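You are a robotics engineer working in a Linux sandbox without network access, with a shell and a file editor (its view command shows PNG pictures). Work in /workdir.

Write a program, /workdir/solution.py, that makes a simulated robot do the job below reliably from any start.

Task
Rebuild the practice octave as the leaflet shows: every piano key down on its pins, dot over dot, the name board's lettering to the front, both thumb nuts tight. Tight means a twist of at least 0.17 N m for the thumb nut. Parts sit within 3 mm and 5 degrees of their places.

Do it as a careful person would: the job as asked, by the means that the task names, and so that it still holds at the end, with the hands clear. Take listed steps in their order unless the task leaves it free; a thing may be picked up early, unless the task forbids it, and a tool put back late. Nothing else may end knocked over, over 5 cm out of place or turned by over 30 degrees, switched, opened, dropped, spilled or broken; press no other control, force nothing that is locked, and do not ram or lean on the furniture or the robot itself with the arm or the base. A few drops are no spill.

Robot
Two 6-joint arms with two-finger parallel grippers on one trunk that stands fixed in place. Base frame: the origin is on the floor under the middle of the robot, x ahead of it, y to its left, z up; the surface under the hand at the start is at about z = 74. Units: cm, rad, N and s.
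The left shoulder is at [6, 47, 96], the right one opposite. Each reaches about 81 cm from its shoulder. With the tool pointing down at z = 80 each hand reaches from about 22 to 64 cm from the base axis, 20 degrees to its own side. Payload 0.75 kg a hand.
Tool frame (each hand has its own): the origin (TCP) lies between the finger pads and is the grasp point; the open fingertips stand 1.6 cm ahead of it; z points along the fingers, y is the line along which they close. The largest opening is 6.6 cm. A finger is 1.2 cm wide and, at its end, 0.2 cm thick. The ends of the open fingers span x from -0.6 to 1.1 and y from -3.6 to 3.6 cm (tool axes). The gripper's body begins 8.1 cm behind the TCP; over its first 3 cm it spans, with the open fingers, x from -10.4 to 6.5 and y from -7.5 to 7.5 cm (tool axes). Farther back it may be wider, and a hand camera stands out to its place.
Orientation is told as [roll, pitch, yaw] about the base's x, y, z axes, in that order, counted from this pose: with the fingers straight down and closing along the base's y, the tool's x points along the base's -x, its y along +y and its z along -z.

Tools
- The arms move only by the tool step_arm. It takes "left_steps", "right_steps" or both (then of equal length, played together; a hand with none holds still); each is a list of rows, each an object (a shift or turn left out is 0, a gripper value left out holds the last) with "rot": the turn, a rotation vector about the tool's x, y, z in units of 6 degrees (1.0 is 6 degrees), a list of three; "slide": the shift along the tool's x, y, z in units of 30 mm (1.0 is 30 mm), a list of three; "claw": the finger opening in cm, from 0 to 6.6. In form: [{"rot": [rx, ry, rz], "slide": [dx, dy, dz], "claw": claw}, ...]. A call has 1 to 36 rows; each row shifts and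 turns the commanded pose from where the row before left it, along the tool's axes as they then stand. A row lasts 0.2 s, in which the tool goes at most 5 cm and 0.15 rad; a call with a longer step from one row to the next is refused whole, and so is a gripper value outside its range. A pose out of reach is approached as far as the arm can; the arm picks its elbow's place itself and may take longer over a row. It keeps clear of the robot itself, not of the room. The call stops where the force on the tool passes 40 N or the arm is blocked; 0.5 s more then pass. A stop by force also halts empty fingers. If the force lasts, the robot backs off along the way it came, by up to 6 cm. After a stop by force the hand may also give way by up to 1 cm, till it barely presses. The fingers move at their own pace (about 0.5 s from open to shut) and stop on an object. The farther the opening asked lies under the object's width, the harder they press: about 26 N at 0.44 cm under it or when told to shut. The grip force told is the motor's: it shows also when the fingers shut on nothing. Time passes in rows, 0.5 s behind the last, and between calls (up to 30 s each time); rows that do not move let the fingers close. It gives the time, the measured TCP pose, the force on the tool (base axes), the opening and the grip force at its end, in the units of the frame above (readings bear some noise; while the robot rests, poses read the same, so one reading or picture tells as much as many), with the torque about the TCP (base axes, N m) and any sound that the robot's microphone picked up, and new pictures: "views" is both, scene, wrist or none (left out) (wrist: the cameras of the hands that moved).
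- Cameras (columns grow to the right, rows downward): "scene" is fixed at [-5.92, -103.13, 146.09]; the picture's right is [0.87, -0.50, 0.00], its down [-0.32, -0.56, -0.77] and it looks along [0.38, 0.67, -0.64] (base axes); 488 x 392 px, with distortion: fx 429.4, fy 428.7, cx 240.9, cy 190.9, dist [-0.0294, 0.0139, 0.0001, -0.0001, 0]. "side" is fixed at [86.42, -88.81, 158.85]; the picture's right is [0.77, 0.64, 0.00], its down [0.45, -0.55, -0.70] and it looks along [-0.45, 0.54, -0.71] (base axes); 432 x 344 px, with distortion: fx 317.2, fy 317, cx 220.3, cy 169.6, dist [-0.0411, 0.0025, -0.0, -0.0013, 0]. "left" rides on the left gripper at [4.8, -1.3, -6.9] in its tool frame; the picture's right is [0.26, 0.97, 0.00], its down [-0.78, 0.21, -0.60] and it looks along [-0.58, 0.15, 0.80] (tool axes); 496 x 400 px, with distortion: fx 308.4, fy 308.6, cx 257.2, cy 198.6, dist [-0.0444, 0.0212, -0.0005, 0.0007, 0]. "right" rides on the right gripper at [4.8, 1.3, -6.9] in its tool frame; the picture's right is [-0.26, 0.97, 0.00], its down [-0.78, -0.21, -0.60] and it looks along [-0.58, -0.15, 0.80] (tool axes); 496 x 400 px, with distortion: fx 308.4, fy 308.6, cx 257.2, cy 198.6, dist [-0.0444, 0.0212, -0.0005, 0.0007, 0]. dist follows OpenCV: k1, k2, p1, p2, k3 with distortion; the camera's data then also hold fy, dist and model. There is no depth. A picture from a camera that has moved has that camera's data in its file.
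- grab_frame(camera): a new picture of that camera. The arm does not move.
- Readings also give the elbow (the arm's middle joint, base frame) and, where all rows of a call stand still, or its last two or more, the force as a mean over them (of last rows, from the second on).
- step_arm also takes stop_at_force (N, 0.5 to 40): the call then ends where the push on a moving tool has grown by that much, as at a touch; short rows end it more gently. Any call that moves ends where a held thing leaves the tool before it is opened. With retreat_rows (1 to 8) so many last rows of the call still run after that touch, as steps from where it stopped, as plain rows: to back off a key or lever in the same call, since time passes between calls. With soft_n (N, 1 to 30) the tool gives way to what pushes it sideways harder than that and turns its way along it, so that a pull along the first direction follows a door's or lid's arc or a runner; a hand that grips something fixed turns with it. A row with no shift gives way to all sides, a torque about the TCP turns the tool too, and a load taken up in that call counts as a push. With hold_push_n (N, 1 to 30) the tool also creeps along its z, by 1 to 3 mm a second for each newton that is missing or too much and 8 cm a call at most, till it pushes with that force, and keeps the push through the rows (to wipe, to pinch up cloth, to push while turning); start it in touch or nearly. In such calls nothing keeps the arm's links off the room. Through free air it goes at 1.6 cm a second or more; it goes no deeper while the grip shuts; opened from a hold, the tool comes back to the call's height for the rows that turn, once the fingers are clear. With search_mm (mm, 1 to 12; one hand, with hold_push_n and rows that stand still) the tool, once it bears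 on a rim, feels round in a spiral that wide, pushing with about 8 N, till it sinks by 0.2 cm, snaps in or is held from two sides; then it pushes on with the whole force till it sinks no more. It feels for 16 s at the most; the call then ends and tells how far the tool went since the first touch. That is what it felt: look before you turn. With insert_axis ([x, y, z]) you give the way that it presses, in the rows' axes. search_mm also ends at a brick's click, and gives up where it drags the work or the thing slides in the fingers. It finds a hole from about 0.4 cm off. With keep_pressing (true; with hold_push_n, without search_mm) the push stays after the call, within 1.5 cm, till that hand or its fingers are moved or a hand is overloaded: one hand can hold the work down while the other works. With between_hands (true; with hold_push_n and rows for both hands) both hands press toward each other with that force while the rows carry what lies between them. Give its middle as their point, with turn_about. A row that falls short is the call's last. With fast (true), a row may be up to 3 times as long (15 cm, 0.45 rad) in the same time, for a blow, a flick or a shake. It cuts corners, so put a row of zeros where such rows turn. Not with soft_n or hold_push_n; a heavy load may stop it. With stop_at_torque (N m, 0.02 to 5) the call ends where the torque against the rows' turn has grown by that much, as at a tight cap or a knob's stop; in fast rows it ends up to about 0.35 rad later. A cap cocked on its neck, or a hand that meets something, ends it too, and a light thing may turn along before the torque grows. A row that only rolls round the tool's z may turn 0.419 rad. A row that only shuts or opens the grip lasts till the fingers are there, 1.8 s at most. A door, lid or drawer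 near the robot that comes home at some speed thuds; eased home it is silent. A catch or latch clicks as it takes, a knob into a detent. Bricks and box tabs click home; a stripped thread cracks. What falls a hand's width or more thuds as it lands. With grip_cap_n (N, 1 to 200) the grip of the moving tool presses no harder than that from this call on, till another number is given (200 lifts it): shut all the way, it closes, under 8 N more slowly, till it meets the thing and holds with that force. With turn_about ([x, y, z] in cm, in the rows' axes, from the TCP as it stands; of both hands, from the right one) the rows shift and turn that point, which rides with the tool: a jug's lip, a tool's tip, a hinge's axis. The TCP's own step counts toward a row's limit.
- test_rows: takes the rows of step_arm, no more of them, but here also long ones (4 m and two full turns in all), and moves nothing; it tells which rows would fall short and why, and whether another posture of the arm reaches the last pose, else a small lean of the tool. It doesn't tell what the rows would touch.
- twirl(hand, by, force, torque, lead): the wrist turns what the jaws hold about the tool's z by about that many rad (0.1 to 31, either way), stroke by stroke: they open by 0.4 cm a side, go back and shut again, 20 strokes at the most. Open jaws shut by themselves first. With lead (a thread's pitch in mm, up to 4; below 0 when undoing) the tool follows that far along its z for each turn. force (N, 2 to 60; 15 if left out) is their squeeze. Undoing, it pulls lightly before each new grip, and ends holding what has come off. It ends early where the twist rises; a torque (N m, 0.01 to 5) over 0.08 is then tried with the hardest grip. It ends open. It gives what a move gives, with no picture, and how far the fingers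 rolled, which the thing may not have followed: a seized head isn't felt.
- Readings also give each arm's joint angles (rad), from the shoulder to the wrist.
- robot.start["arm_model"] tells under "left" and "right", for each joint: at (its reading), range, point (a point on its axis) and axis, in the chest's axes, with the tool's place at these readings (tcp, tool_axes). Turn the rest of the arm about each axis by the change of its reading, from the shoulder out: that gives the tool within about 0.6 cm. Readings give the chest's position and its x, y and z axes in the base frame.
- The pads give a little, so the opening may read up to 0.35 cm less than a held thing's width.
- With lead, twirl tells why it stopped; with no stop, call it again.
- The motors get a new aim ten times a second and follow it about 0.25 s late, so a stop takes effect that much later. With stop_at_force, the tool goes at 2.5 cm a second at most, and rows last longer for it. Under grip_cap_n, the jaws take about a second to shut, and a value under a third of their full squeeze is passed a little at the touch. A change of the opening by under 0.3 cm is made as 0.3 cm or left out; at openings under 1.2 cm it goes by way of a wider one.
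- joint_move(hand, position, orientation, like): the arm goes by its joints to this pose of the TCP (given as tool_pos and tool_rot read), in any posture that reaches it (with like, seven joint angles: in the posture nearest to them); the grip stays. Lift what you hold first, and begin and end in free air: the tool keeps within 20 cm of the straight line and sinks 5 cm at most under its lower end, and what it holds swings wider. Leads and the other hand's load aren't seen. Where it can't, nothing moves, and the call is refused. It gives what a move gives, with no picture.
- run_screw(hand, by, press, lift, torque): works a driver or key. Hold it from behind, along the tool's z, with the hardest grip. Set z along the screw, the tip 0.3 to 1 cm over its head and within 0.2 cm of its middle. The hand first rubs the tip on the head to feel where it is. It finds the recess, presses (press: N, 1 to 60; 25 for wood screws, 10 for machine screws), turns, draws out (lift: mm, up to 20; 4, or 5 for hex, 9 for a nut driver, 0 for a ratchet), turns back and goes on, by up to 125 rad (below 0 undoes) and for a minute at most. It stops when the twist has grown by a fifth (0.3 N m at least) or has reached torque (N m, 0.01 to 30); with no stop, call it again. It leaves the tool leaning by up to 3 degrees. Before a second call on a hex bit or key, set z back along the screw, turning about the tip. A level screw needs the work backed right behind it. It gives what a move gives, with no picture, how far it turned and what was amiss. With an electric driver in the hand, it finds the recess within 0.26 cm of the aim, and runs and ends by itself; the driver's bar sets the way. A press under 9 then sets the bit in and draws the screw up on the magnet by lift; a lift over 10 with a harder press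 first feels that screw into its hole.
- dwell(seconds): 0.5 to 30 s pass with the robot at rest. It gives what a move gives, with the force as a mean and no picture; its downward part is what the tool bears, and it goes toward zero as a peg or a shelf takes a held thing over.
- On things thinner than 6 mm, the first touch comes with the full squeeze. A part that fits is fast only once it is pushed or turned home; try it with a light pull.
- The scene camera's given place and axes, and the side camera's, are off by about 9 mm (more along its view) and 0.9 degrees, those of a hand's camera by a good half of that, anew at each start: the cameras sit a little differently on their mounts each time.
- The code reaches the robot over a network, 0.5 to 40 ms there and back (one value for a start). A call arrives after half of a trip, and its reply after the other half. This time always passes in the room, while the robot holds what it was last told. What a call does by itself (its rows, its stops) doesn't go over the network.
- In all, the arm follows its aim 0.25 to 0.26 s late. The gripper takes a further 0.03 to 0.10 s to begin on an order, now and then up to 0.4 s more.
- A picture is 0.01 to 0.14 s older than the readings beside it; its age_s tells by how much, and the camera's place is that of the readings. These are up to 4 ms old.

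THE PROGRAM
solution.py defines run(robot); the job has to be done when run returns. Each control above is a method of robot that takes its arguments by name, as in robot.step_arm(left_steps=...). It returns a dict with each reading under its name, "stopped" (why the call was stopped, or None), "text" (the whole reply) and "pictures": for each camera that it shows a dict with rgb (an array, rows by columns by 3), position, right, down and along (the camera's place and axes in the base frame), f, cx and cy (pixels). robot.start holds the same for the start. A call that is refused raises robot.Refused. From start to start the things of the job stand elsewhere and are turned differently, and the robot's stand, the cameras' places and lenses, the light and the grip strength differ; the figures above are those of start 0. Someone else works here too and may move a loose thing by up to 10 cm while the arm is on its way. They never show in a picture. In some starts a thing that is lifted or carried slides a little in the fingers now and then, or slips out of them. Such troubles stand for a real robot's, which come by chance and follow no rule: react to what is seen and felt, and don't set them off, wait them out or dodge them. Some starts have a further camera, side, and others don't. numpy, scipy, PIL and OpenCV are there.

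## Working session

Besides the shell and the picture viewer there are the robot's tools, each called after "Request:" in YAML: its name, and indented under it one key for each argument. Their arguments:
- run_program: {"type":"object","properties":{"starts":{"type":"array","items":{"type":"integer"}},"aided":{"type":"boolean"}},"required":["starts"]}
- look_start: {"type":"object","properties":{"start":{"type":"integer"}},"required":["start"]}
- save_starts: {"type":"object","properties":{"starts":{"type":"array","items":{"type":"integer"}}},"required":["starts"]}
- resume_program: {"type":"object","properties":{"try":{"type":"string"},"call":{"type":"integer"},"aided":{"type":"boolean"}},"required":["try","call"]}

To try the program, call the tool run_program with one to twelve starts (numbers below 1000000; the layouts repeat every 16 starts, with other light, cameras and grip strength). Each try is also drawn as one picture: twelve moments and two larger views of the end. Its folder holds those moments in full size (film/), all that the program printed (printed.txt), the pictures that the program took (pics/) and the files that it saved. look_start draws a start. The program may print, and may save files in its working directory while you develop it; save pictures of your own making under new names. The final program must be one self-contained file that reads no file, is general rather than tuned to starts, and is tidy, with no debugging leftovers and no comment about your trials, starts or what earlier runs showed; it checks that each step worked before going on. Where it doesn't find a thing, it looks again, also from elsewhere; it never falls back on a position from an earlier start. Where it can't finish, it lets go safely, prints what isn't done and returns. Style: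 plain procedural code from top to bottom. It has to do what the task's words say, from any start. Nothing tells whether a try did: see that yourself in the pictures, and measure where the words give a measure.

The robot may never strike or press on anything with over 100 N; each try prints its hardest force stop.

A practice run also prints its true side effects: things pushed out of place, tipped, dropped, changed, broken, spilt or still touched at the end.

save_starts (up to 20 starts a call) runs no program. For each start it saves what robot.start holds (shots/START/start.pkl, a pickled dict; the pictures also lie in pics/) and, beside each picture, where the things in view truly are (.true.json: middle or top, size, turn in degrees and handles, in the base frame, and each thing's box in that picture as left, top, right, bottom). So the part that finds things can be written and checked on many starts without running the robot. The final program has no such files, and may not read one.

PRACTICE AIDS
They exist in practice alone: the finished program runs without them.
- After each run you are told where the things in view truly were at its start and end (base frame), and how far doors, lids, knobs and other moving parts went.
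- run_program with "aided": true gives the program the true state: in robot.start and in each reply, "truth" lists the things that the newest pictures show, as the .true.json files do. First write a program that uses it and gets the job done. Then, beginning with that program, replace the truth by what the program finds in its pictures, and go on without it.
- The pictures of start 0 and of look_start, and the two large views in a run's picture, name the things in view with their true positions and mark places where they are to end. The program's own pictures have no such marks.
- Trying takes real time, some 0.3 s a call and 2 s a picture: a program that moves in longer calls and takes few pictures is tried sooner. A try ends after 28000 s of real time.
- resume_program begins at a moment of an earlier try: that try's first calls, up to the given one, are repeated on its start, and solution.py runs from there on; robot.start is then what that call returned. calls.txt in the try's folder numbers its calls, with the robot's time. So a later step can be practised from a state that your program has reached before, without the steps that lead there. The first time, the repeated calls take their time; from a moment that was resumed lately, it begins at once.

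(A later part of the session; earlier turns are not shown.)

```bash
cd /workdir && cat src/g_survey.py
```

```text
# ---------------------------------------------------------------- the first look round

FRAME_AREA = ((14, 45), (-44, 16))


def find_frame(bench, arm, shots):
    """Finds the frame in one arm's shots and with it that arm's joint offsets; where it is known about, it is sought there."""
    frame, offsets, pattern = bench.frame, arm.offsets, stencil(bench.frame.form, pose(Z * TABLE))
    hits, area = [], patch(*FRAME_AREA)
    if frame.pose is not None:
        hits, area = [(1.0, frame.pose, shot) for shot in shots], patch_round(frame.pose, 7)
    hits += [(*hit, shot) for shot in shots for hit in search([shot], [pattern], area, np.arange(-0.4, 0.41, 0.04), 2)[0]]
    hits.sort(key=lambda hit: -hit[0])
    for aside, (score, a, first) in itertools.product((0, KEY_PITCH, -KEY_PITCH), hits[:8]):
        frame.pose, arm.offsets = shifted(a, Y * aside), offsets
        for shot in shots:
            shot.slack = np.zeros(6)
        for chosen in ([first], shots):
            match = refine(chosen, [frame], {frame: lying(frame.pose, 10, 0.3)}, WIDE, [arm])[frame]
            if match.share < 0.35:
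                break
        else:
            return frame.pose
    frame.pose, arm.offsets = None, np.zeros(6)
    raise Setback("the frame is not in sight")


def join_arms(bench, seen):
    """Turns each arm about its shoulder till both see the frame in one place."""
    swings = [np.r_[np.cross(Z, a[:3, 3] - arm.shoulder)[:2], 25] for arm, a in zip(bench.arms, seen)]
    apart = gap(*seen)[[0, 1, 5]] * [1, 1, 25]
    angles = np.linalg.lstsq(np.c_[swings[0], -swings[1]], apart, rcond=None)[0]
    for arm, angle in zip(bench.arms, angles):
        arm.offsets = arm.offsets + angle * np.eye(6)[0]
    first = bench.arms[0]
    bench.frame.pose = pose(first.shoulder, turn(Z * angles[0])) @ pose(-first.shoulder) @ seen[0]


def footprint(form, a, margin=0.0):
    return cv2.convexHull(np.float32([corner[:2] + margin * np.array(side) for corner in apply(a, form.corners.reshape(-1, 3))
                                      for side in ((1, 0), (0, 1), (-1, 0), (0, -1))]))


def uncovered(bench, outlines):
    """The map cells of the table that lie outside these footprints."""
    cells = bench.worktop.copy()
    for outline in outlines:
        rows, columns = cells_at(outline[:, 0])
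        cv2.fillConvexPoly(cells, np.c_[columns, rows].astype(np.int32), 0)
    return cells


def top_of(thing):
    return apply(thing.pose, thing.form.corners)[..., 2].max()


def taken(bench, part, a):
    """Whether a good share of the room that the part would fill in the pose a belongs to another thing."""
    own = footprint(part.form, a)
    return any(cv2.intersectConvexConvex(own, footprint(thing.form, thing.pose))[0] > 0.3 * cv2.contourArea(own)
               and top_of(thing) > a[2, 3] + 0.5 for thing in bench.things
               if thing.pose is not None and thing not in (part, bench.platform))


def sample_tints(shots, things, part, points, normal):
    """Tints of points on one face of a part (NaN where hidden), from the shot that shows them best, and how well."""
    best, found = 0, None
    for shot in shots:
        shown, bodies = bodies_in(shot, things)
        if part in shown:
            a = bodies[shown.index(part)][1]
            places = apply(a, points)
            flat = places[:, :2] / np.maximum(places[:, 2:], 0.1)
            clear = cast(bodies + masks_in(shot), flat).depth > places[:, 2] - 0.3
            clear &= colours_at(shot.picture, flat[None])[1][0]
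            middle = places.mean(0)
            size = -(a[:3, :3] @ normal) @ middle / norm(middle) ** 2 * clear.mean() ** 2
            if size > best and clear.mean() > 0.6:
                best, found = size, cv2.remap(tints(shot), *to_pixels(shot.picture, flat[None]), cv2.INTER_LINEAR)[0]
                found[~clear] = np.nan
    return best, found


def dot_name(shots, things, key):
    """Which white key this is, by the colour of its dot; None where the dot does not show."""
    ring = [(-11.17 + 0.55 * np.cos(angle), 0.55 * np.sin(angle), 1.8) for angle in np.arange(18) * np.pi / 9]
    beside = [(-11.17 + ahead * x, aside * y, 1.8) for x, y in ((0.75, 0.8), (1.0, 0.55), (1.1, 0.1))
              for ahead in (1, -1) for aside in (1, -1)]
    size, found = sample_tints(shots, things, key, ring + beside, Z)
    if size < 0.01:
        return None
    dot = found[:18] - np.nanmedian(found[18:], axis=0)
    dot = np.nanmedian(dot[np.argsort(-np.abs(dot).sum(1))[:12]], axis=0)
    known = (LOG_PAINTS[[PAINT[colour] for colour in WHITE_KEYS]] - LOG_PAINTS[PAINT["white"]]) @ TINT_AXES.T
    misses = np.hypot(np.angle((dot[1:] @ (1, 1j)) / (known[:, 1:] @ (1, 1j))), 0.7 * (dot[0] - 0.9 * known[:, 0]))
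    return list(WHITE_KEYS)[misses.argmin()] + " key" if misses.min() < 0.4 and norm(dot[1:]) > 0.13 else None


def lettered_side(shots, things, board):
    """On which side of its y axis the name board has its gold lettering: 1, -1, or None where neither side shows."""
    sides = []
    for side in (1, -1):
        points = [(x, side * 0.51, z) for x in np.linspace(-4.5, 4.5, 70) for z in np.linspace(1.2, 2.7, 10)]
        size, found = sample_tints(shots, things, board, points, Y * side)
        if size > 0.006:
            low, high = np.nanpercentile(found[:, 2], (20, 92))
            sides.append((size, side if high - low > 0.1 else -side))
    return max(sides)[1] if sides else None


def underside(shots, things, bar):
    """Where the name board has its felt or the front strip its pin holes: 1 below, -1 on top, 0 where neither face shows."""
    votes = [(0.0, 0)]
    for side, end in itertools.product((1, -1), (8, -8)):
        points = [(end + x / 10, y, bar.form.high[2] if side < 0 else SHADE) for y in (-0.15, 0, 0.15) for x in range(-15, 16)]
        size, found = sample_tints(shots, things, bar, points, -Z * side)
        if size > 0.008 and np.isfinite(found).all():
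            pit = cv2.morphologyEx(found[:, 0].reshape(3, -1).copy(), cv2.MORPH_BLACKHAT, np.ones((1, 11)))[:, 5:-5].max()
            marked = np.median(found[:, 1]) > 0.06 if bar.kind == "name" else pit > 0.03 + 6 * size
            votes.append((3 * size, side) if marked else (size, -side))
    return max(votes)[1]


def best_shots(shots, point, count):
    """The shots that have the point nearest and well in view."""
    places = [apply(inverse(camera_pose(shot)), point) for shot in shots]
    costs = [norm(p) + 100 * (np.abs(p[:2]) > p[2] * np.array([0.7, 0.55])).any() for p in places]
    return [shots[n] for n in np.argsort(costs)[:count]]


def try_place(bench, shots, part, a):
    """Fits a part to the shots near the pose a; gives the share of its edges that were found."""
    part.pose = a
    chosen = [Record(**vars(shot)) for shot in best_shots(shots, a[:3, 3], 3)]
    return refine(chosen, [part, *near(bench, part, 3)], {part: lying(a, 1.0, 0.08)}, WIDE[3:])[part].share


def settle(bench, shots, part, a):
    """The same, with tries farther along the part where the first does not convince, and a cheek block both ways round."""
    best = (-1, a)
    for along in (0, 1.6, -1.6, 3.2, -3.2):
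        for yaw in (0, np.pi) if part.kind == "cheek" else (0,):
            share = try_place(bench, shots, part, nudged(a @ pose(X * along), np.r_[0, 0, 0, Z * yaw]))
            best = max(best, (share, part.pose), key=lambda item: item[0])
        if best[0] > 0.42 or part.kind == "nut":
            break
    share, part.pose = best
    return share


def near(bench, part, distance):
    outline = footprint(part.form, part.pose, distance)
    return [thing for thing in bench.things if thing is not part and thing.pose is not None
            and cv2.intersectConvexConvex(outline, footprint(thing.form, thing.pose))[0] > 0]


def locate(bench, shots):
    """Seeks the parts that stand upright on the table; a poor match counts only where there is no good one."""
    models = {part.kind: Record(**vars(part)) for part in bench.parts if part.pose is None}.values()
    results = search(shots, [stencil(model.form, pose(Z * TABLE)) for model in models], patch(*WORKTOP), ALL_YAWS, 14)
    hits = sorted(((*hit, model) for model, found in zip(models, results) for hit in found if hit[0] > 0.5), key=lambda hit: -hit[0])
    for least, (score, a, model) in itertools.product((0.4, 0.25), hits):
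        kin = ("white", "wide") if model.kind in ("white", "wide") else (model.kind,)
        wanted = [part for part in bench.parts if part.pose is None and part.kind in kin]
        if not wanted or taken(bench, model, a):
            continue
        part = wanted[0]
        if len(kin) > 1:
            probe = Record(**vars(model))
            share = settle(bench, shots, probe, a)
            name = dot_name(shots, [probe, *near(bench, probe, 10)], probe)
            named = [key for key in wanted if key.name == name]
            if not named:
                for key in wanted:
                    key.last_seen = probe.pose if key.last_seen is None and name is None and share > 0.25 else key.last_seen
                continue
            part = named[0]
            a = probe.pose @ pose(Y * (model.tail - part.tail))
        if settle(bench, shots, part, a) < least or taken(bench, part, part.pose):
            part.pose = None
        elif part.kind == "name":
            orient(bench, shots, part)


def orient(bench, shots, bar):
    """Of the four poses in which a bar has the same outline, takes the likeliest that agrees with its marks."""
    before, things = bar.pose if bar.last_seen is None else bar.last_seen, [bar, *near(bench, bar, 10)]
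    front = lettered_side(shots, things, bar) if bar.kind == "name" else 0
    below = underside(shots, things, bar) if bar.kind in ("name", "strip") else 0
    if front is None:
        return lose(bar)
    flips = [turned_over(bar, axis * np.pi) for axis in (0 * X, X, Y, Z)]
    alike = [bar.pose @ flip for flip in flips if front * flip[1, 1] >= 0 and below * flip[2, 2] >= 0]
    bar.pose = max(alike, key=lambda a: 2 * a[2, 2] + a[:3, 0] @ before[:3, 0])


# ---------------------------------------------------------------- finding a part that has fallen or been moved

ON_TABLE, ON_SHELF = ((0, TABLE),), ((0, SHELF),)  # pitch and level
ON_THINGS = (*itertools.product((0,), TABLE + np.array([1.7, 3.2, 4.7])), *itertools.product((0.12, -0.12, 0.24, -0.24), (TABLE, TABLE + 2.2)))
ANY_WAY = np.array([1.0, 1.0, 1.0, 0.25, 0.08, 0.08])
NUT_ANY_WAY = np.array([1.0, 1.0, 1.0, 0.25, 0.25, 1e-3])
SURE, LIKELY = 0.38, 0.25


def over_shelf(a):
    return a[0, 3] < SHELF_EDGE + 3 and a[2, 3] > SHELF - 1


def sides_of(part):
    """The sides on which a part can be told to lie; a nut also rests aslant, on its neck and its rim."""
    return {"strip": (0, 1), "rail": (0, 1), "nut": (0, 0.45, 1, 2)}.get(part.kind, range(4))


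def colour_gain(shots, part, others):
    """By how much the colours where a part would show agree better with it than with its absence."""
    points = part_points(part)[::1 + 2 * int(part.form.high[0] > 8)]
    middles = np.array([section(part, along)[0] for along in points[:, 0]])
    points = np.vstack([middles + 0.6 * (points - middles) * way for way in ((1, 1, 1), (1, 1, 0), (1, 0, 1))])
    gains = []
    for shot in shots:
        shown, bodies = bodies_in(shot, [part, *others])
        if part in shown:
            places = apply(bodies[0][1], points)
            flat = places[:, :2] / np.maximum(places[:, 2:], 0.1)
            tint = cv2.remap(tints(shot), *to_pixels(shot.picture, flat[None]), cv2.INTER_LINEAR)[0]
            present, absent = (cast(bodies[first:] + masks_in(shot), flat) for first in (0, 1))
            colours, inside = (item[0] for item in colours_at(shot.picture, flat[None]))
            misses = [tint_miss(tint, colours, shaded(met, camera_pose(shot)[2, :3])) / (0.4, 0.09, 0.1) for met in (present, absent)]
            gain = np.subtract(*((1 + (miss ** 2).sum(1) / 3) ** -2 for miss in misses))
            gains += list(gain[inside & (present.body == 0)])
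    return sum(gains) / (len(gains) + 5)


def judge(bench, shots, part, a, schedule):
    """Fits a part near the pose a, free to tilt; gives how well it matches there, and the pose."""
    probe = Record(**{**vars(part), "pose": a})
    others, shots = near(bench, probe, 6), best_shots(shots, a[:3, 3], 4)
    match = refine(shots, [probe, *others], {probe: NUT_ANY_WAY if part.kind == "nut" else ANY_WAY}, schedule, slack=None)[probe]
    spine = apply(probe.pose, [section(part, along)[0] for along in np.linspace(-0.9, 0.9, 13) * part.form.high[0]])
    sunk = clearance(bench, spine) < -0.3 or apply(probe.pose, part_points(part))[:, 2].min() < TABLE - 0.5
    borne = spine[6, 2] > SHELF if spine[6, 0] < SHELF_EDGE else bench.worktop[cells_at(spine[6])]
    colours = np.clip(4 * colour_gain(shots, probe, others), 0.1, 1)
    return (0.7 * match.overall + 0.3 * match.share) * colours * bool(borne and not sunk), probe.pose


def variants(part, a):
    """The part on the same line as in the pose a: on each of its sides, and either way round."""
    yaws = (0,) if part.kind in BARS else (0, np.pi)
    return [a @ turned_over(part, Z * yaw) @ turned_over(part, X * side * np.pi / 2) for yaw in yaws for side in sides_of(part)]


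def round_patches(bench, shots, area):
    """Poses on top of the frame where a round patch of a nut's size stands out from what is round it."""
    places = np.argwhere(area & patch_round(bench.frame.pose @ pose(X * 12), 15)) * CELL + (MAP_XS[0], MAP_YS[0])
    if not len(places):
        return []
    met = cast([(thing.form, pose((0, 0, 9000), DOWN) @ thing.pose) for thing in [bench.frame, *bench.parts]
                if thing is bench.frame or thing.base], places * [-1, 1] / (9000 - TABLE - 4))
    places = np.c_[places, np.where(met.body < 0, TABLE, 9000 - met.depth)]
    ring, contrast = np.array([(np.cos(angle), np.sin(angle)) for angle in np.arange(16) * np.pi / 8]), 0
    for shot in shots:
        middles = apply(inverse(camera_pose(shot)), places + Z * 0.8)[:, None]
        pixels = [to_pixels(shot.picture, (middles[..., :2] + radius * ring) / np.maximum(middles[..., 2:], 0.1)) for radius in (0.8, 1.6)]
        steps = np.subtract(*(cv2.remap(tints(shot), *where, cv2.INTER_LINEAR) for where in pixels)) / (0.2, 0.06, 0.08)
        contrast += np.minimum(np.abs(np.median(steps, axis=1)).sum(1), 2) * cv2.remap(open_pixels(shot), *pixels[1], 0).min(1)
    found = []
    while len(found) < 12:
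        found.append(pose(places[contrast.argmax()]))
        contrast[np.linalg.norm(places - found[-1][:3, 3], axis=1) < 1.5] = 0
    return found


def best_pose(bench, shots, part, area):
    """Seeks one part whichever way it lies, on the table or on other things; gives how well it matches and the pose."""
    tried, outlines = [(0.0, part.last_seen)], [footprint(thing.form, thing.pose) for thing in bench.things if thing.pose is not None]
    searches = [(ON_TABLE, uncovered(bench, outlines) > 0), (ON_THINGS, patch((SHELF_EDGE, np.inf), WORKTOP[1]) & (bench.worktop > 0))]
    if part.last_seen is not None and over_shelf(part.last_seen):
        searches.insert(0, (ON_SHELF, patch((0, SHELF_EDGE), WORKTOP[1])))
    for tilts, cells in searches:
        patterns = [stencil(part.form, shifted(tilted(part, side, pitch), Z * level)) for side in sides_of(part) for pitch, level in tilts]
        results = search(shots, patterns, area & cells, ALL_YAWS, 3, bench.things, 0.55 * (tilts is ON_TABLE))
        hits = sorted(sum(results, []), key=lambda hit: -hit[0])
        seeds, lines = [], []
        for score, a in hits:
            line = apply(a, [(along * part.form.high[0], 0, part.form.high[2] / 2) for along in (1, -1)])
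            if len(lines) < 7 and all(min(np.abs(line - other).max(), np.abs(line[::-1] - other).max()) > 1.3 for other in lines):
                lines.append(line)
                seeds += variants(part, a)
        if part.last_seen is not None:
            seeds += [part.last_seen, *near_place(bench, part)] * (tilts is ON_TABLE)
        if part.kind == "nut" and tilts is ON_THINGS:
            seeds += [a @ tilted(part, side, 0) for a in round_patches(bench, shots, area) for side in (0, 1, 2)]
        rough = sorted((judge(bench, shots, part, a, WIDE[2:5]) for a in seeds), key=lambda item: -item[0])
        better = [judge(bench, shots, part, a @ pose(X * along), WIDE[3:]) for score, a in rough[:3]
                  for along in (0, 1.2, -1.2)[:1 if part.kind == "nut" else 3]]
        tried += [item for item in better if fits_name(bench, shots, part, item[1])]
        best = max(tried, key=lambda item: item[0])
        if best[0] > SURE and tilts is not ON_SHELF:
            again = [judge(bench, shots, part, a, WIDE[2:]) for a in variants(part, best[1])[1:]]
            return max([best, *again], key=lambda item: item[0])
    return best


def near_place(bench, part):
    """Poses in which the part would be in its place or hang over it."""
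    return [bench.frame.pose @ part.place @ pose(Z * (height + abs(pitch) * part.form.high[0]), turn(Y * pitch))
            for height in (0, 1.5) for pitch in (0, 0.06, -0.06, 0.12, -0.12)]


def fits_name(bench, shots, part, a):
    """Whether nothing tells against this being the part: a white key must not show another's dot."""
    probe = Record(**{**vars(part), "pose": a})
    return part.kind not in ("white", "wide") or dot_name(shots, [probe, *near(bench, probe, 10)], probe) in (part.name, None)


def lay(bench, shots, part, a):
    """Takes the pose a as the part's; one that leans on nothing or is nearly level is made to rest on the table or the shelf."""
    part.pose, middle, tried = a, section(part, 0.0)[0], []
    alone = clearance(bench, apply(a, part_points(part)), [part, bench.platform]) > 0.9
    alone, sides = alone and all(other.pose is not None for other in bench.parts), sides_up(part, 0.3)
    if part.kind == "nut":
        a, sides, alone = nut_lie(a)[0], sides_of(part), alone or apply(a, part_points(part))[:, 2].min() < TABLE + 0.55
    for side in sides:
        rest = resting(part, side)
        rest = flat_pose(0, 0, SHELF if over_shelf(a) else TABLE, yaw_of(a @ inverse(rest))) @ rest
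        rest = shifted(rest, apply(a - rest, middle) * [1, 1, 0])
        if alone or np.abs(apply(rest - a, part_points(part))[:, 2]).max() < 0.55:
            tried.append((try_place(bench, shots, part, rest), part.pose))
    part.pose, part.askew = max(tried, key=lambda item: item[0], default=(0, a))[1], not tried


def adopt(bench, shots, part, a):
    """Takes in that the part was found in the pose a; if that is its place, it counts as put on the frame."""
    lay(bench, shots, part, a)
    if part.kind in BARS:
        orient(bench, shots, part)
    if part.pose is None or part.pose[2, 2] < 0.95:
        return
    corners = apply(inverse(bench.frame.pose @ part.place) @ part.pose, part.form.corners)
    if (corners > part.form.low - 0.45).all() and (corners < part.form.high + 0.45 + Z * 0.5 * (part.kind == "nut")).all():
        part.base = bench.frame
```

```bash
cd /workdir && cat src/j_hold.py
```

```text
# ---------------------------------------------------------------- taking, carrying and setting down

TIP = 1.63  # of the fingers, ahead of the TCP
IN_HAND = np.array([0.25, 0.04, 0.15, 0.006, 0.025, 0.006])
BAR_IN_HAND = np.array([0.02, 0.04, 0.04, 0.006, 0.006, 0.006])  # the hand's camera sees little but its long edges
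IN_THE_AIR = np.array([0.4, 0.5, 0.5, 0.03, 0.02, 0.02])
NUT_IN_HAND = np.array([0.12, 0.12, 0.15, 0.003, 0.003, 0.001])
NUT_LEAN = 0.66  # as far as a hand can lean either way over the table


def make_hold(part, side, along, yaw, pitch, roll):
    """tool is the tool's pose in the part's frame; at yaw 0 the hand's camera is on the side of the part's front.

    The hand comes from the part's top, turned by so many quarters about its length as side tells.
    The open fingers need a span to pass the part. Once it is lifted, the pads turn it square: laid is the hold after that.
    """
    centre, breadth, top = section(part, along)
    width, height = (top, breadth) if side % 2 else (breadth, top)
    lowest = 0.3 + (width / 2 + 0.45) * abs(np.sin(roll))
    level = max(height - part.depth - 1.5 * abs(roll), lowest) + 0.4 * abs(np.sin(pitch))
    upper, lower = width / 2 * np.cos(roll) + (height - level) * abs(np.sin(roll)), width / 2 / np.cos(roll)
    middle = pose(centre, turn(X * side * np.pi / 2) @ turn(Z * yaw))
    tool, laid = (middle @ hand_pose((0, 0, level - height / 2), 0, pitch, angle)
                  @ pose((-0.3 * (part.kind != "nut"), np.sign(angle) * (upper - lower) / 2, -TIP)) for angle in (roll, 0))
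    suits = along in part.grips and not (side or roll or (part.kind in KEYS and yaw))
    suits = suits and abs(pitch) <= (0 if part.kind == "nut" else 0.45)
    return Record(tool=tool, side=side, middle=middle, width=width, depth=height - level, pitch=pitch, roll=roll, suits=suits,
                  span=upper + lower, laid=Record(tool=laid, span=width),
                  cost=0.15 * abs(along - part.grips[0]) + 2 * abs(pitch) + 8 * abs(roll))


@functools.lru_cache
def holds(part, side=0):
    """The ways to hold a part, the best first; some suit its fitting too."""
    yaws = np.arange(12) * np.pi / 6 if part.kind == "nut" else (0, np.pi)
    pitches = (0, -0.1, 0.15, -0.2, 0.3, -0.3, -0.45, 0.45, -0.6, -0.75, -0.9)
    rolls = (0,) if part.kind == "nut" else (0, *np.outer((0.15, 0.3, 0.45, 0.6, 0.7, 0.8, 0.9), (1, -1)).ravel())
    found = (make_hold(part, side, *way) for way in itertools.product(part.grips + part.spare_grips, yaws, pitches, rolls))
    return sorted((hold for hold in found if hold.depth > 0.35 + hold.width / 2 * abs(np.sin(hold.roll))), key=lambda hold: hold.cost)


def has_room(bench, arm, part, a, hold, play_room, rise, spare=0.15):
    """Whether the hand can come down on the part in the pose a and go up again; fitted keys give way to a finger."""
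    tool = a @ hold.tool
    if spare_reach(arm, [tool, shifted(tool, Z * rise)]).min() < spare:
        return False
    points = apply(tool, hand_points(hold.span + play_room))
    body = points[-len(BODY_POINTS):]
    if body[:, 2].min() < TABLE + 1.2 or points[:, 2].min() < TABLE + 0.1:
        return False
    soft = [key for key in bench.parts if key.kind in KEYS and key.base and part.kind == "strip"]
    return (clearance(bench, points, [part, *soft]) > 0.1 and clearance(bench, body, [part]) > 0.9
            and clearance(bench, points - tool[:3, 2] * 2.5, [part]) > 0.1)


def strain(arm, tools):
    """The cost of poses for which the arm is nearly stretched out, since it is unsteady there."""
    spare = spare_reach(arm, tools)
    return 0.9 * np.maximum(2.2 - spare, 0) + 4 * np.maximum(0.8 - spare, 0)


def fitting_ways(bench, part, spare=0.15):
    """The arms and holds with which the part can be put in its place; place is on the frame."""
    places = [part.place @ flat_pose(0, 0, 0, yaw) for yaw in (0, np.pi)[:1 + (part.kind in ("strip", "rail"))]]
    lowest = Z * (part.drop + 0.5 * (part.kind == "strip"))
    for hold, arm, place in itertools.product([hold for hold in holds(part) if hold.suits], bench.arms, places):
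        a = shifted(bench.frame.pose @ place, lowest)
        if has_room(bench, arm, part, a, hold, 0.4, part.entry, spare):
            cost = hold.cost + abs(hold.pitch) + 2 * strain(arm, a @ hold.tool)[0]
            yield Record(arm=arm, hold=hold, cost=cost, place=place, relay=None)


def free_spots(bench, part, passing, breadth):
    """Poses where the part could be set down, and what each costs: on the table or, in passing, on the shelf."""
    outlines = [footprint(thing.form, thing.last_seen, 4.0) if thing.pose is None else footprint(thing.form, thing.pose)
                for thing in bench.things if thing is not part and not (thing.pose is None and thing.last_seen is None)]
    room = cv2.distanceTransform(uncovered(bench, outlines), cv2.DIST_L2, 5) * CELL
    yaws = np.arange(12) * np.pi / 6
    spots = np.array([flat_pose(x, y, TABLE, yaw) for x in range(24, 57, 3) for y in range(-75, 58, 3) for yaw in yaws])
    spine = spots[:, None, :2, 3] + spots[:, None, :2, 0] * np.linspace(part.form.low[0], part.form.high[0], 11)[:, None]
    free = room[cells_at(spine)].min(1).clip(0, 8) - breadth / 2
    shelf = [flat_pose(SHELF_EDGE - 5 - abs(np.cos(yaw)) * part.form.high[0], 0, SHELF, yaw) for yaw in yaws[[2, 3, 4, 8, 9, 10]]]
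    shelf = [a for a in shelf if clearance(bench, apply(a, part_points(part)), [part, bench.platform]) > 2 and passing]
    shelf_cost = 0.3 if part.kind in KEYS else 4.0
    return np.reshape([*spots[free > 1.3], *shelf], (-1, 4, 4)), np.r_[0.1 + 1.8 / free[free > 1.3] ** 2, [shelf_cost] * len(shelf)]


def relay_plan(bench, part, picks, passing):
    """The cheapest way to set the part down so that it can be taken anew for its fitting."""
    fits = sorted(fitting_ways(bench, part), key=lambda way: way.cost)[:10]
    spots, costs = free_spots(bench, part, passing, part.width)
    if not len(spots):
        return None
    distances = [np.linalg.norm(spots[:, :2, 3] - a[:2, 3], axis=1) for a in (part.pose, bench.frame.pose @ part.place)]
    costs = costs + 0.005 * sum(distances) + 0.05 * (1 - spots[:, :2, 0] @ part.pose[:2, 0])
    by_pick, by_fit = (np.float32([np.where(spare_reach(way.arm, shifted(spots @ way.hold.laid.tool, Z * 3)) > 1.5, way.cost, np.inf)
                                   for way in ways]).reshape(-1, len(spots)) for ways in (picks, fits))
    totals, tested = by_pick[:, None] + by_fit + np.float32(costs), {}
    options = np.flatnonzero(np.isfinite(totals))
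    for option in options[np.argsort(totals.flat[options])]:
        i, j, n = np.unravel_index(option, totals.shape)
        for way in (picks[i], fits[j]):
            if (way, n) not in tested:
                tested[way, n] = has_room(bench, way.arm, part, spots[n], way.hold.laid, 1.2, 3)
        if tested[picks[i], n] and tested[fits[j], n]:
            return Record(arm=picks[i].arm, hold=picks[i].hold, cost=totals[i, j, n] + 1.0, place=None, relay=spots[n])
    return None


def picking_ways(bench, part, side, play_room):
    """Some arms and holds with which the part can be taken by that side."""
    picks, ways = [], holds(part, side)
    for arm in bench.arms:
        costs = strain(arm, part.pose @ np.array([hold.tool for hold in ways])) + [hold.cost for hold in ways]
        for cost, hold in sorted(zip(costs, ways), key=lambda item: item[0]):
            if (cost < 20 and sum(pick.arm is arm and pick.hold.pitch == hold.pitch for pick in picks) < 2
                    and has_room(bench, arm, part, part.pose, hold, play_room, 1, -0.5 if part.kind == "cheek" else 0.15)):
                picks.append(Record(arm=arm, hold=hold, cost=cost, place=None, relay=None))
    return picks


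def turning_hold(nut, lie, lean, yaw):
    """A hold across the disc of a fallen nut. The hand leans toward the nut's top, and will lean back to set it down."""
    middle = pose(Z * (0.96 if lie < 1.5 else 0.7), turn(X * (lie * np.pi / 2 - lean)) @ turn(Z * yaw))
    return Record(tool=middle @ pose(matrix=DOWN) @ pose((-0.3, 0, 0.4 - TIP)), side=max(lie - (lean + NUT_LEAN) / (np.pi / 2), 0),
                  middle=middle, width=nut.width, span=nut.width, depth=1.5, pitch=lean, roll=0, cost=0)


def turning_plan(bench, nut):
    """The arm and hold with which a fallen nut can be turned farthest toward upright."""
    level, lie = nut_lie(nut.pose)
    spins, plans = np.arange(12 if lie > 1.85 else 1) * np.pi / 6, []
    for arm, spin, lean, yaw in itertools.product(bench.arms, spins, (NUT_LEAN, 0.55, 0.4, 0.2, 0, -0.3), (np.pi / 2, -np.pi / 2)):
        a, hold = level @ flat_pose(0, 0, 0, spin), turning_hold(nut, lie, lean, yaw)
        if has_room(bench, arm, nut, a, hold, 0.9, 1):
            cost = 5 * hold.side + abs(lean) + 3 * np.exp(-spare_reach(arm, a @ hold.tool)[0] / 4)
            plans.append(Record(arm=arm, hold=hold, cost=cost, place=None, relay=None, pose=a))
    plan = min(plans, key=lambda plan: plan.cost, default=None)
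    nut.pose = plan.pose if plan else nut.pose
    return plan


def make_plan(bench, part, relay_only=False):
    """The cheapest arm and hold to take the part with, and where to bring it: to its place or first to a relay."""
    if part.kind == "nut" and part.pose[2, 2] < 0.95:
        return turning_plan(bench, part)
    fits = sorted(fitting_ways(bench, part), key=lambda way: way.cost)
    if not fits:
        raise Setback(f"the hands cannot get at the place of the {part.name}")
    for side, play_room in itertools.product(sides_up(part), (0.9, 0.45)):
        plans = [Record(**{**vars(fit), "cost": fit.cost + strain(fit.arm, part.pose @ fit.hold.tool)[0]}) for fit in fits[:40]
                 if not (side or relay_only) and has_room(bench, fit.arm, part, part.pose, fit.hold, play_room, 1)]
        if not any(plan.cost < 1.3 for plan in plans):
            picks = picking_ways(bench, part, side, play_room)
            plans += picks if side else filter(None, [relay_plan(bench, part, picks, not relay_only)])
        if plans:
            return min(plans, key=lambda plan: plan.cost)
    return None


def sight(bench, arm, part):
    """Makes sure that a loose part and those round it lie where they are thought to."""
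    spreads = {thing: freedom(thing, 0.15, 0.01) for thing in near(bench, part, 12) if thing in loose_parts(bench)}
    spreads[part] = freedom(part, 0.4, 0.03)
    before = {thing: thing.pose for thing in spreads}
    matches = look(bench, arm, spreads, CAMERA_SPREAD * (0.4 if part.kind in BARS else 1))
    note("sight", part.name, arm.side, matches[part].overall, matches[part].share, matches[part].count, gap(before[part], part.pose), bench.shot.slack)
    for thing in reversed(spreads):
        if absent(matches[thing]) or (thing is part and not matches[part].good):
            thing.pose = before[thing]
            if not thing.unmoved:
                lose(thing)
                raise Setback(f"the {thing.name} is not where it was")


def sight_offered(bench, arm, part, shots):
    """Measures where the other hand truly holds the part out, from a new shot and the earlier ones."""
    giver, probe = part.holder, Record(**{**vars(part), "holder": None})
    others = [thing for thing in bench.things if thing is not part]
    shots.append(snap(bench, arm))
    match = refine(shots, [probe, *others], {probe: IN_THE_AIR}, WIDE[1:], slack=None)[probe]
    note("offered", match.overall, match.share, match.count, gap(part.pose, probe.pose))
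    if match.overall < 0.18:
        raise Setback(f"the {part.name} is not where the other hand should hold it")
    giver.trim = probe.pose @ inverse(part.pose) @ giver.trim
    read_arms(bench, bench.reply)


def close_on(bench, arm, part, hold, opening):
    """Goes down on the part from just above it and shuts the fingers."""
    tool = part.pose @ hold.tool
    arrive(bench, arm, tool, 0.16, pace=0.3)
    set_fingers(bench, arm, 0)
    note("gripped", arm.opening, gap(tool, arm.pose))
    if not hold.width - 0.45 < arm.opening < hold.width + 0.3 + abs(hold.roll):
        set_fingers(bench, arm, opening)
        if not part.holder:
            lose(part)
        raise Setback(f"the grip missed the {part.name}")


def grasp(bench, arm, part, hold, opening):
    """Goes down on the part from just above it and takes it into the hand."""
    close_on(bench, arm, part, hold, opening)
    grip = inverse(arm.pose) @ part.pose
    arm.held, arm.hold, part.holder, part.grip = part, hold, arm, squared(grip, hold)
    part.base, part.done, part.askew, part.unmoved, part.match = None, False, False, False, 0.0
    return grip


def stand_off(arm, tool, distance):
    """The tool's pose drawn back along the fingers; partly upward where the wrist would come too near straight."""
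    poses = [drawn_in(arm, shifted(tool @ pose(-Z * (distance - up)), Z * up)) for up in distance * np.array([0, 0.3, 0.6])]
    return next((a for a in poses if spare_reach(arm, a)[0] > 0), poses[0])


def take(bench, arm, part, hold):
    """Looks at the part from close by, grips it and lifts it a little."""
    make_way(bench, arm)
    travel(bench, arm, stand_off(arm, part.pose @ hold.tool, 7), claw=6.6)
    sight(bench, arm, part)
    opening = hold.span + next((extra for extra in (1.6, 1.2) if has_room(bench, arm, part, part.pose, hold, extra + 0.4, 0, -9)), 0.8)
    arrive(bench, arm, drawn_in(arm, part.pose @ hold.tool @ pose(-Z * (hold.depth + 0.9 + 2 * abs(hold.roll))), 0.1), 0.2, claw=opening)
    sight(bench, arm, part)
    grip = grasp(bench, arm, part, hold, opening)
    lift(bench, arm)
    guesses = [squared(grip, hold, share) for share in (0.5, 0.0) if not flat_in_hand(arm)]
    inspect(bench, arm, guesses + [slid(part.grip, 0, pitch) for pitch in (0.13, -0.13, 0.26, -0.26)])


def take_over(bench, arm, part, hold):
    """Takes the part that the other hand holds out, after looking at it from aside and from close by."""
    giver, shots = part.holder, []
    aside = 4 * np.sign(giver.pose[:3, 2] @ (part.pose @ hold.tool)[:3, 1])
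    travel(bench, arm, part.pose @ hold.tool @ pose((0, aside, -7)), claw=6.6)
    sight_offered(bench, arm, part, shots)
    for back, opening in ((6, 6.6), (hold.depth + 1.2, hold.width + 2)):
        arrive(bench, arm, part.pose @ hold.tool @ pose(-Z * back), 0.2, claw=opening)
        sight_offered(bench, arm, part, shots)
    grasp(bench, arm, part, hold, opening)
    giver.held = None
    set_fingers(bench, giver, giver.opening + 1.6)
    back_off(bench, giver)
    inspect(bench, arm)


def back_off(bench, arm):
    move(bench, arm, drawn_in(arm, arm.pose @ pose(-Z * 5)), pace=0.6)


def flat_in_hand(arm):
    """Whether the opening tells that the pads lie flat on the part."""
    return arm.opening < arm.hold.width + 0.05


def lift(bench, arm):
    """Raises what the hand has gripped; what lies under the shelf's edge is first drawn out along its length."""
    part, steps = arm.held, [Z * 1.5, Z * 5]
    under = SHELF_EDGE + 1.2 - footprint(part.form, part.pose)[:, 0, 0].min()
    if under > 0 and part.pose[2, 3] < SHELF - 1:
        along = part.pose[:3, 0] * [1, 1, 0]
        out = under * (along / along[0] if abs(along[0]) > 0.6 else X)
        rise = Z * np.clip(SHELF_UNDERSIDE - 0.8 - top_of(part), 0.1, 0.7)
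        steps = [rise, rise + out, Z * 5 + out]
    move(bench, arm, *(drawn_in(arm, shifted(arm.pose, step), 0.1 + step[2] / 16) for step in steps), pace=0.5)


def slid(grip, along, pitch):
    """The pose of a part in the hand after it has slid and turned between the pads."""
    return pose((along, 0, 1), turn(Y * pitch)) @ pose(-Z) @ grip


def squared(grip, hold, share=1.0):
    """The pose of a part in the hand once the pads have turned its sides flat against them, or by a share of that."""
    across = (grip @ hold.middle)[:3, 1]
    axis = np.cross(across, Y * np.sign(across[1]))
    grip = pose(Z * TIP, turn(share * axis * np.arcsin(norm(axis)) / max(norm(axis), 1e-9))) @ pose(-Z * TIP) @ grip
    return shifted(grip, -Y * share * (grip @ hold.middle)[1, 3])


def best_grip(bench, shot, part, spread, groups, enough):
    """Fits a held part to a shot from one grip after another, group by group, till it matches well enough."""
    tried = []
    for group in groups:
        for part.grip in group:
            part.pose = part.holder.pose @ part.grip
            matches = refine([shot], bench.things, {part: spread}, MEDIUM)
            match = matches[part]
            score = match.overall * (1 if match.good else 0.6) if shot.arm is part.holder else (match.overall + match.share) / 2
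            unproven = match.share < 0.15 and abs(untwist(inverse(groups[0][0]) @ part.grip)[0]) > 0.5
            tried.append((score * (1 if not tried else 0.4 if unproven else 0.8), part.grip, shot.slack, matches))
        if max(item[0] for item in tried) > enough:
            break
    score, part.grip, shot.slack, matches = max(tried, key=lambda item: item[0])
    trim_by(bench, shot)
    if part.grip is not tried[0][1] or len(tried) > 9: note("GUESSES", len(tried), tried[0][0], score)
    note("inspect" if shot.arm is part.holder else "helper", matches[part].overall, matches[part].share, matches[part].count, matches[bench.frame].overall, matches[bench.frame].count, untwist(inverse(groups[0][0]) @ part.grip), bench.shot.slack)
    return score, matches


def inspect(bench, arm, guesses=()):
    """Measures how the part lies in the hand, starting from how it lay, from these guesses and, if need be, from others."""
    part, shot = arm.held, snap(bench, arm)
    before = squared(part.grip, arm.hold, 0.5 * flat_in_hand(arm))
    spread = NUT_IN_HAND if part.kind == "nut" else BAR_IN_HAND if part.kind in BARS else IN_HAND
    slides = (0,) if part.kind in BARS else (0, 0.8, -0.8, 1.6, -1.6)
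    others = [slid(before, along, pitch) for along in slides for pitch in (0, 0.15, -0.15, 0.3, -0.3)][1:]
    part.match, matches = best_grip(bench, shot, part, spread, ([before, *guesses], others), max(0.22, 0.68 * part.match))
    return matches


def let_go(bench, arm, extra):
    part = arm.held
    arm.held = part.holder = None
    set_fingers(bench, arm, arm.opening + extra)


def set_down(bench, arm, plan=None):
    """Sets what the hand holds down where it can be taken well, or else on the nearest spot that is free."""
    part, side = arm.held, arm.hold.side
    rest = resting(part, side)
    lowest = apply(rest @ inverse(part.grip), hand_points(arm.opening + 1.2))[:, 2].min()
    hold = Record(tool=inverse(rest) @ shifted(rest @ inverse(part.grip), Z * np.clip(0.15 - lowest, 0, 1)), span=arm.opening)
    if not (plan or side):
        plan = relay_plan(bench, part, [Record(arm=arm, hold=Record(laid=hold), cost=0)], True)
    spots, costs = free_spots(bench, part, not side, arm.opening)
    costs += 0.01 * np.linalg.norm(spots[:, :2, 3] - part.pose[:2, 3], axis=1) + 0.1 * (1 - spots[:, :2, 0] @ part.pose[:2, 0])
    spots = [*([plan.relay] if plan else []), *spots[np.argsort(costs)] @ rest]
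    spot = next((spot for spot in spots if has_room(bench, arm, part, spot, hold, 1.2, 3, 1.0)), None)
    if spot is None:
        raise Setback(f"there is no room for the {part.name}")
    make_way(bench, arm)
    travel(bench, arm, shifted(spot, Z * 3) @ inverse(part.grip))
    inspect(bench, arm)
    for height in (1.5, 0.7, 0.0):
        if bearing(bench, arm) < TOUCH:
            move(bench, arm, shifted(spot, Z * height) @ inverse(part.grip), pace=0.2, free=height > 0)
    note("set down", gap(spot, part.pose), bearing(bench, arm))
    let_go(bench, arm, 1.2)
    if side:
        lose(part)
    else:
        part.pose = flat_pose(*part.pose[:2, 3], spot[2, 3], yaw_of(part.pose))
    back_off(bench, arm)


def meeting(giver, taker):
    """A pose in mid-air for the part that one hand holds, and a hold in which the other can take it by the next side."""
    own, options = inverse(giver.held.grip), []
    for side in (1, 3) if giver.hold.side == 2 else (0,):
        for hold in holds(giver.held, side):
            tips, bodies = (apply(hold.tool, point)[0] - apply(own, point)[0] for point in (Z * TIP, -Z * 9.5))
            if hold.roll or abs(hold.pitch) > 0.35 or abs(tips) < 3.5 or bodies * np.sign(tips) < 6.4:
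                continue
            up = -own[:3, 2] - hold.tool[:3, 2]
            level = pose(matrix=turn(X * np.arctan2(up[1], up[2]))) @ pose(-(own[:3, 3] + hold.tool[:3, 3]) / 2)
            poses = np.array([flat_pose(40, 0, 95, yaw) @ level for yaw in np.arange(24) * np.pi / 12])
            tools = ((giver, poses @ own), (taker, poses @ hold.tool), (taker, poses @ hold.tool @ pose(-Z * 7)))
            ease = np.min([np.minimum(spare_reach(arm, a), -20 * arm.sign * a[:, 1, 2]) for arm, a in tools], axis=0)
            options += [(hold.cost - 0.1 * ease[n], poses[n], hold) for n in np.flatnonzero(ease > 4)]
    if not options:
        raise Setback(f"the hands cannot turn the {giver.held.name} over")
    return min(options, key=lambda option: option[0])[1:]


def set_upright(bench, part):
    """Passes a part that lay on its side or its back from hand to hand till it is upright, and sets it down."""
    while part.holder.hold.side and part.kind != "nut":
        giver, taker = part.holder, other_arm(bench, part.holder)
        a, hold = meeting(giver, taker)
        note("meeting", giver.side, yaw_of(a), hold.side, hold.tool[0, 3], hold.pitch)
        make_way(bench, giver)
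        travel(bench, giver, a @ inverse(part.grip))
        inspect(bench, giver)
        take_over(bench, taker, part, hold)
    set_down(bench, part.holder)
    if part.kind in BARS:
        lose(part)


def hook_pose(arm, behind, away):
    """The tool's pose with the fingertips behind a flat part's far face, leaning no more than the reach requires."""
    hooks = [hand_pose(np.r_[behind[:2], TABLE + 0.6] + away * (1.0 + 1.8 * lean), np.arctan2(away[1], away[0]), -lean)
             @ pose((-0.3, 0, -TIP)) for lean in np.arange(0.1, 0.85, 0.1)]
    return max(hooks, key=lambda hook: min(spare_reach(arm, [hook, shifted(hook, Z * 2.5)]).min(), 2))


def draw_near(bench, part):
    """Hooks the open fingers behind a flat part that lies too far off and draws it nearer; tells whether that could be done."""
    arm, middle = nearest_arm(bench, part.pose[:3, 3]), apply(part.pose, (part.form.low + part.form.high) / 2)
    away = turn(Z * yaw_of(part.pose)) @ Y
    away *= np.sign(away @ (middle - arm.shoulder))
    behind = middle + away * part.width / 2
    hook = hook_pose(arm, behind, away)
    hand = apply(hook, hand_points(6.6))
    moving = np.vstack([apply(part.pose, part_points(part)), hand])
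    pulls = [way * next((length for length in range(1, 11) if clearance(bench, moving + way * (length + 1.8), [part]) < 0.6), 11)
             for way in (turn(Z * angle) @ -away for angle in (0, 0.2, -0.2, 0.4, -0.4))]
    pull = min(pulls, key=lambda pull: pull @ away)
    note("draw near", part.name, arm.side, pull, spare_reach(arm, hook), clearance(bench, hand))
    if (top_of(part) > TABLE + 1.9 or norm(pull) < 1.5 or norm((middle - arm.shoulder)[:2]) < 57
            or spare_reach(arm, hook)[0] < -0.3 or clearance(bench, hand, [part]) < 0.2):
        return False
    make_way(bench, arm)
    travel(bench, arm, drawn_in(arm, shifted(hook, Z * 5 - away * 3)), claw=6.6)
    sight(bench, arm, part)
    arrive(bench, arm, shifted(hook, Z * 2.5), 0.3)
    arrive(bench, arm, hook, 0.2, pace=0.3)
    end = hook_pose(arm, behind + pull - away * 0.8, away)
    move(bench, arm, end, pace=0.2, free=False)
    move(bench, arm, drawn_in(arm, shifted(end, away * 0.7), 0.1), drawn_in(arm, shifted(end, Z * 4 + away * 0.7), 1.5), pace=0.4)
    part.pose = shifted(part.pose, pull)
    lose(part)
    return True


def lay_aside(bench, part, plan):
    """Takes a part out of the way; tells whether the plan allowed that."""
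    if plan is None or plan.relay is None:
        return False
    take(bench, plan.arm, part, plan.hold)
    set_down(bench, plan.arm, plan)
    return True


def obstacles(bench, part, plan):
    """The loose parts that keep the hands from a much better hold on this one than the plan has."""
    def with_only(*kept):
        return Record(**{**vars(bench), "things": [thing for thing in bench.things if thing in kept or thing not in others]})

    others = [other for other in loose_parts(bench) if other is not part]
    picks = [pick for side in sides_up(part) if part.kind != "nut" for pick in picking_ways(with_only(), part, side, 0.9)]
    pick = min(picks, key=lambda pick: pick.cost, default=None)
    if pick is None or (plan and plan.cost < pick.cost + 3.5):
        return []
    return [other for other in others if not has_room(with_only(other), pick.arm, part, part.pose, pick.hold, 0.9, 1, -9)]


def make_room(bench, others):
    """Lays one of these loose parts elsewhere; tells whether that could be done."""
    return any(lay_aside(bench, other, make_plan(bench, other, True)) for other in dict.fromkeys(others) if other in loose_parts(bench))


def in_the_way(bench, shift):
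    """The loose parts that the frame would come too near if it were shifted."""
    outline = footprint(bench.frame.form, shifted(bench.frame.pose, shift), 1.2)
    return [part for part in loose_parts(bench) if cv2.intersectConvexConvex(outline, footprint(part.form, part.pose))[0] > 0]


def within_reach(bench, shift, spare):
    """Whether the hands could get at all open places, with so much reach to spare, if the frame were shifted about so."""
    before = bench.frame.pose
    for error in (-0.4, 0.4) if shift.any() else (0,):
        place_frame(bench, shifted(before, shift + X * error))
        reached = all(next(fitting_ways(bench, part, spare), None) for part in reversed(bench.parts) if not part.base)
        place_frame(bench, before)
        if not reached:
            return False
    return True


def frame_shift(bench):
    """The least shift of the frame with which the hands can get at its places well; it stays near where it stood."""
    back = (bench.home - bench.frame.pose)[:3, 3] * [1, 1, 0]
    shifts = [back + (x, y, 0) for x in np.arange(-3.5, 3.6, 0.5) for y in np.arange(-3, 3.1) if np.hypot(x, y) < 3.7]
    shifts = sorted((shift for shift in shifts if norm(shift) > 0.8), key=lambda shift: norm(shift) + len(in_the_way(bench, shift)))
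    for spare in (2.2, 1.5, 0.9, 0.5):
        if within_reach(bench, np.zeros(3), max(spare - 0.8, 0.3)):
            break
        for shift in shifts:
            if within_reach(bench, shift, spare):
                return shift
    return np.zeros(3)


def clear_way(bench, shift):
    """Lays the parts elsewhere that the frame would run into."""
    before = bench.frame.pose
    for part in in_the_way(bench, shift):
        place_frame(bench, shifted(before, shift))
        plan = make_plan(bench, part, True)
        place_frame(bench, before)
        lay_aside(bench, part, plan)


def shift_frame(bench, shift):
    """Takes the frame by the rail in its middle and draws it along the table."""
    handle = make_part("frame", "handle", bar_solids(18.6, 0.9, KEY_BED - BOARD, "board"))
    handle.pose = bench.frame.pose @ flat_pose(BALANCE_X, 0, BOARD, np.pi / 2)
    ways = ((arm, hold) for hold in holds(handle) for arm in bench.arms if not hold.roll
            and has_room(bench, arm, handle, handle.pose, hold, 1.5, 3, 1.5)
            and spare_reach(arm, shifted(handle.pose, shift) @ hold.tool)[0] > 1.5)
    arm, hold = next(ways, (None, None))
    note("frame shift", shift, arm and arm.side, arm and hold.pitch)
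    if arm is None:
        raise Setback("the hands cannot get at the frame")
    make_way(bench, arm)
    travel(bench, arm, drawn_in(arm, handle.pose @ hold.tool @ pose(-Z * 4)), claw=2.4)
    check_frame(bench, look(bench, arm, {})[bench.frame])
    arrive(bench, arm, handle.pose @ hold.tool @ pose(-Z * 1.5), 0.2)
    close_on(bench, arm, handle, hold, 2.4)
    gripped = arm.pose
    move(bench, arm, shifted(gripped, shift), pace=0.1, free=False)
    short = (shift - (arm.pose - gripped)[:3, 3]) * [1, 1, 0]
    if 0.2 < norm(short) < 1.5:
        move(bench, arm, shifted(gripped, shift + short), pace=0.1, free=False)
    note("dragged", short, gap(gripped, arm.pose), bench.reply[arm.side + "_contact_force"])
    place_frame(bench, shifted(bench.frame.pose, (arm.pose - gripped)[:3, 3] * [1, 1, 0]))
    move(bench, arm, arm.pose, free=False)
    set_fingers(bench, arm, 2.4)
    back_off(bench, arm)
    seek_frame(bench)
```

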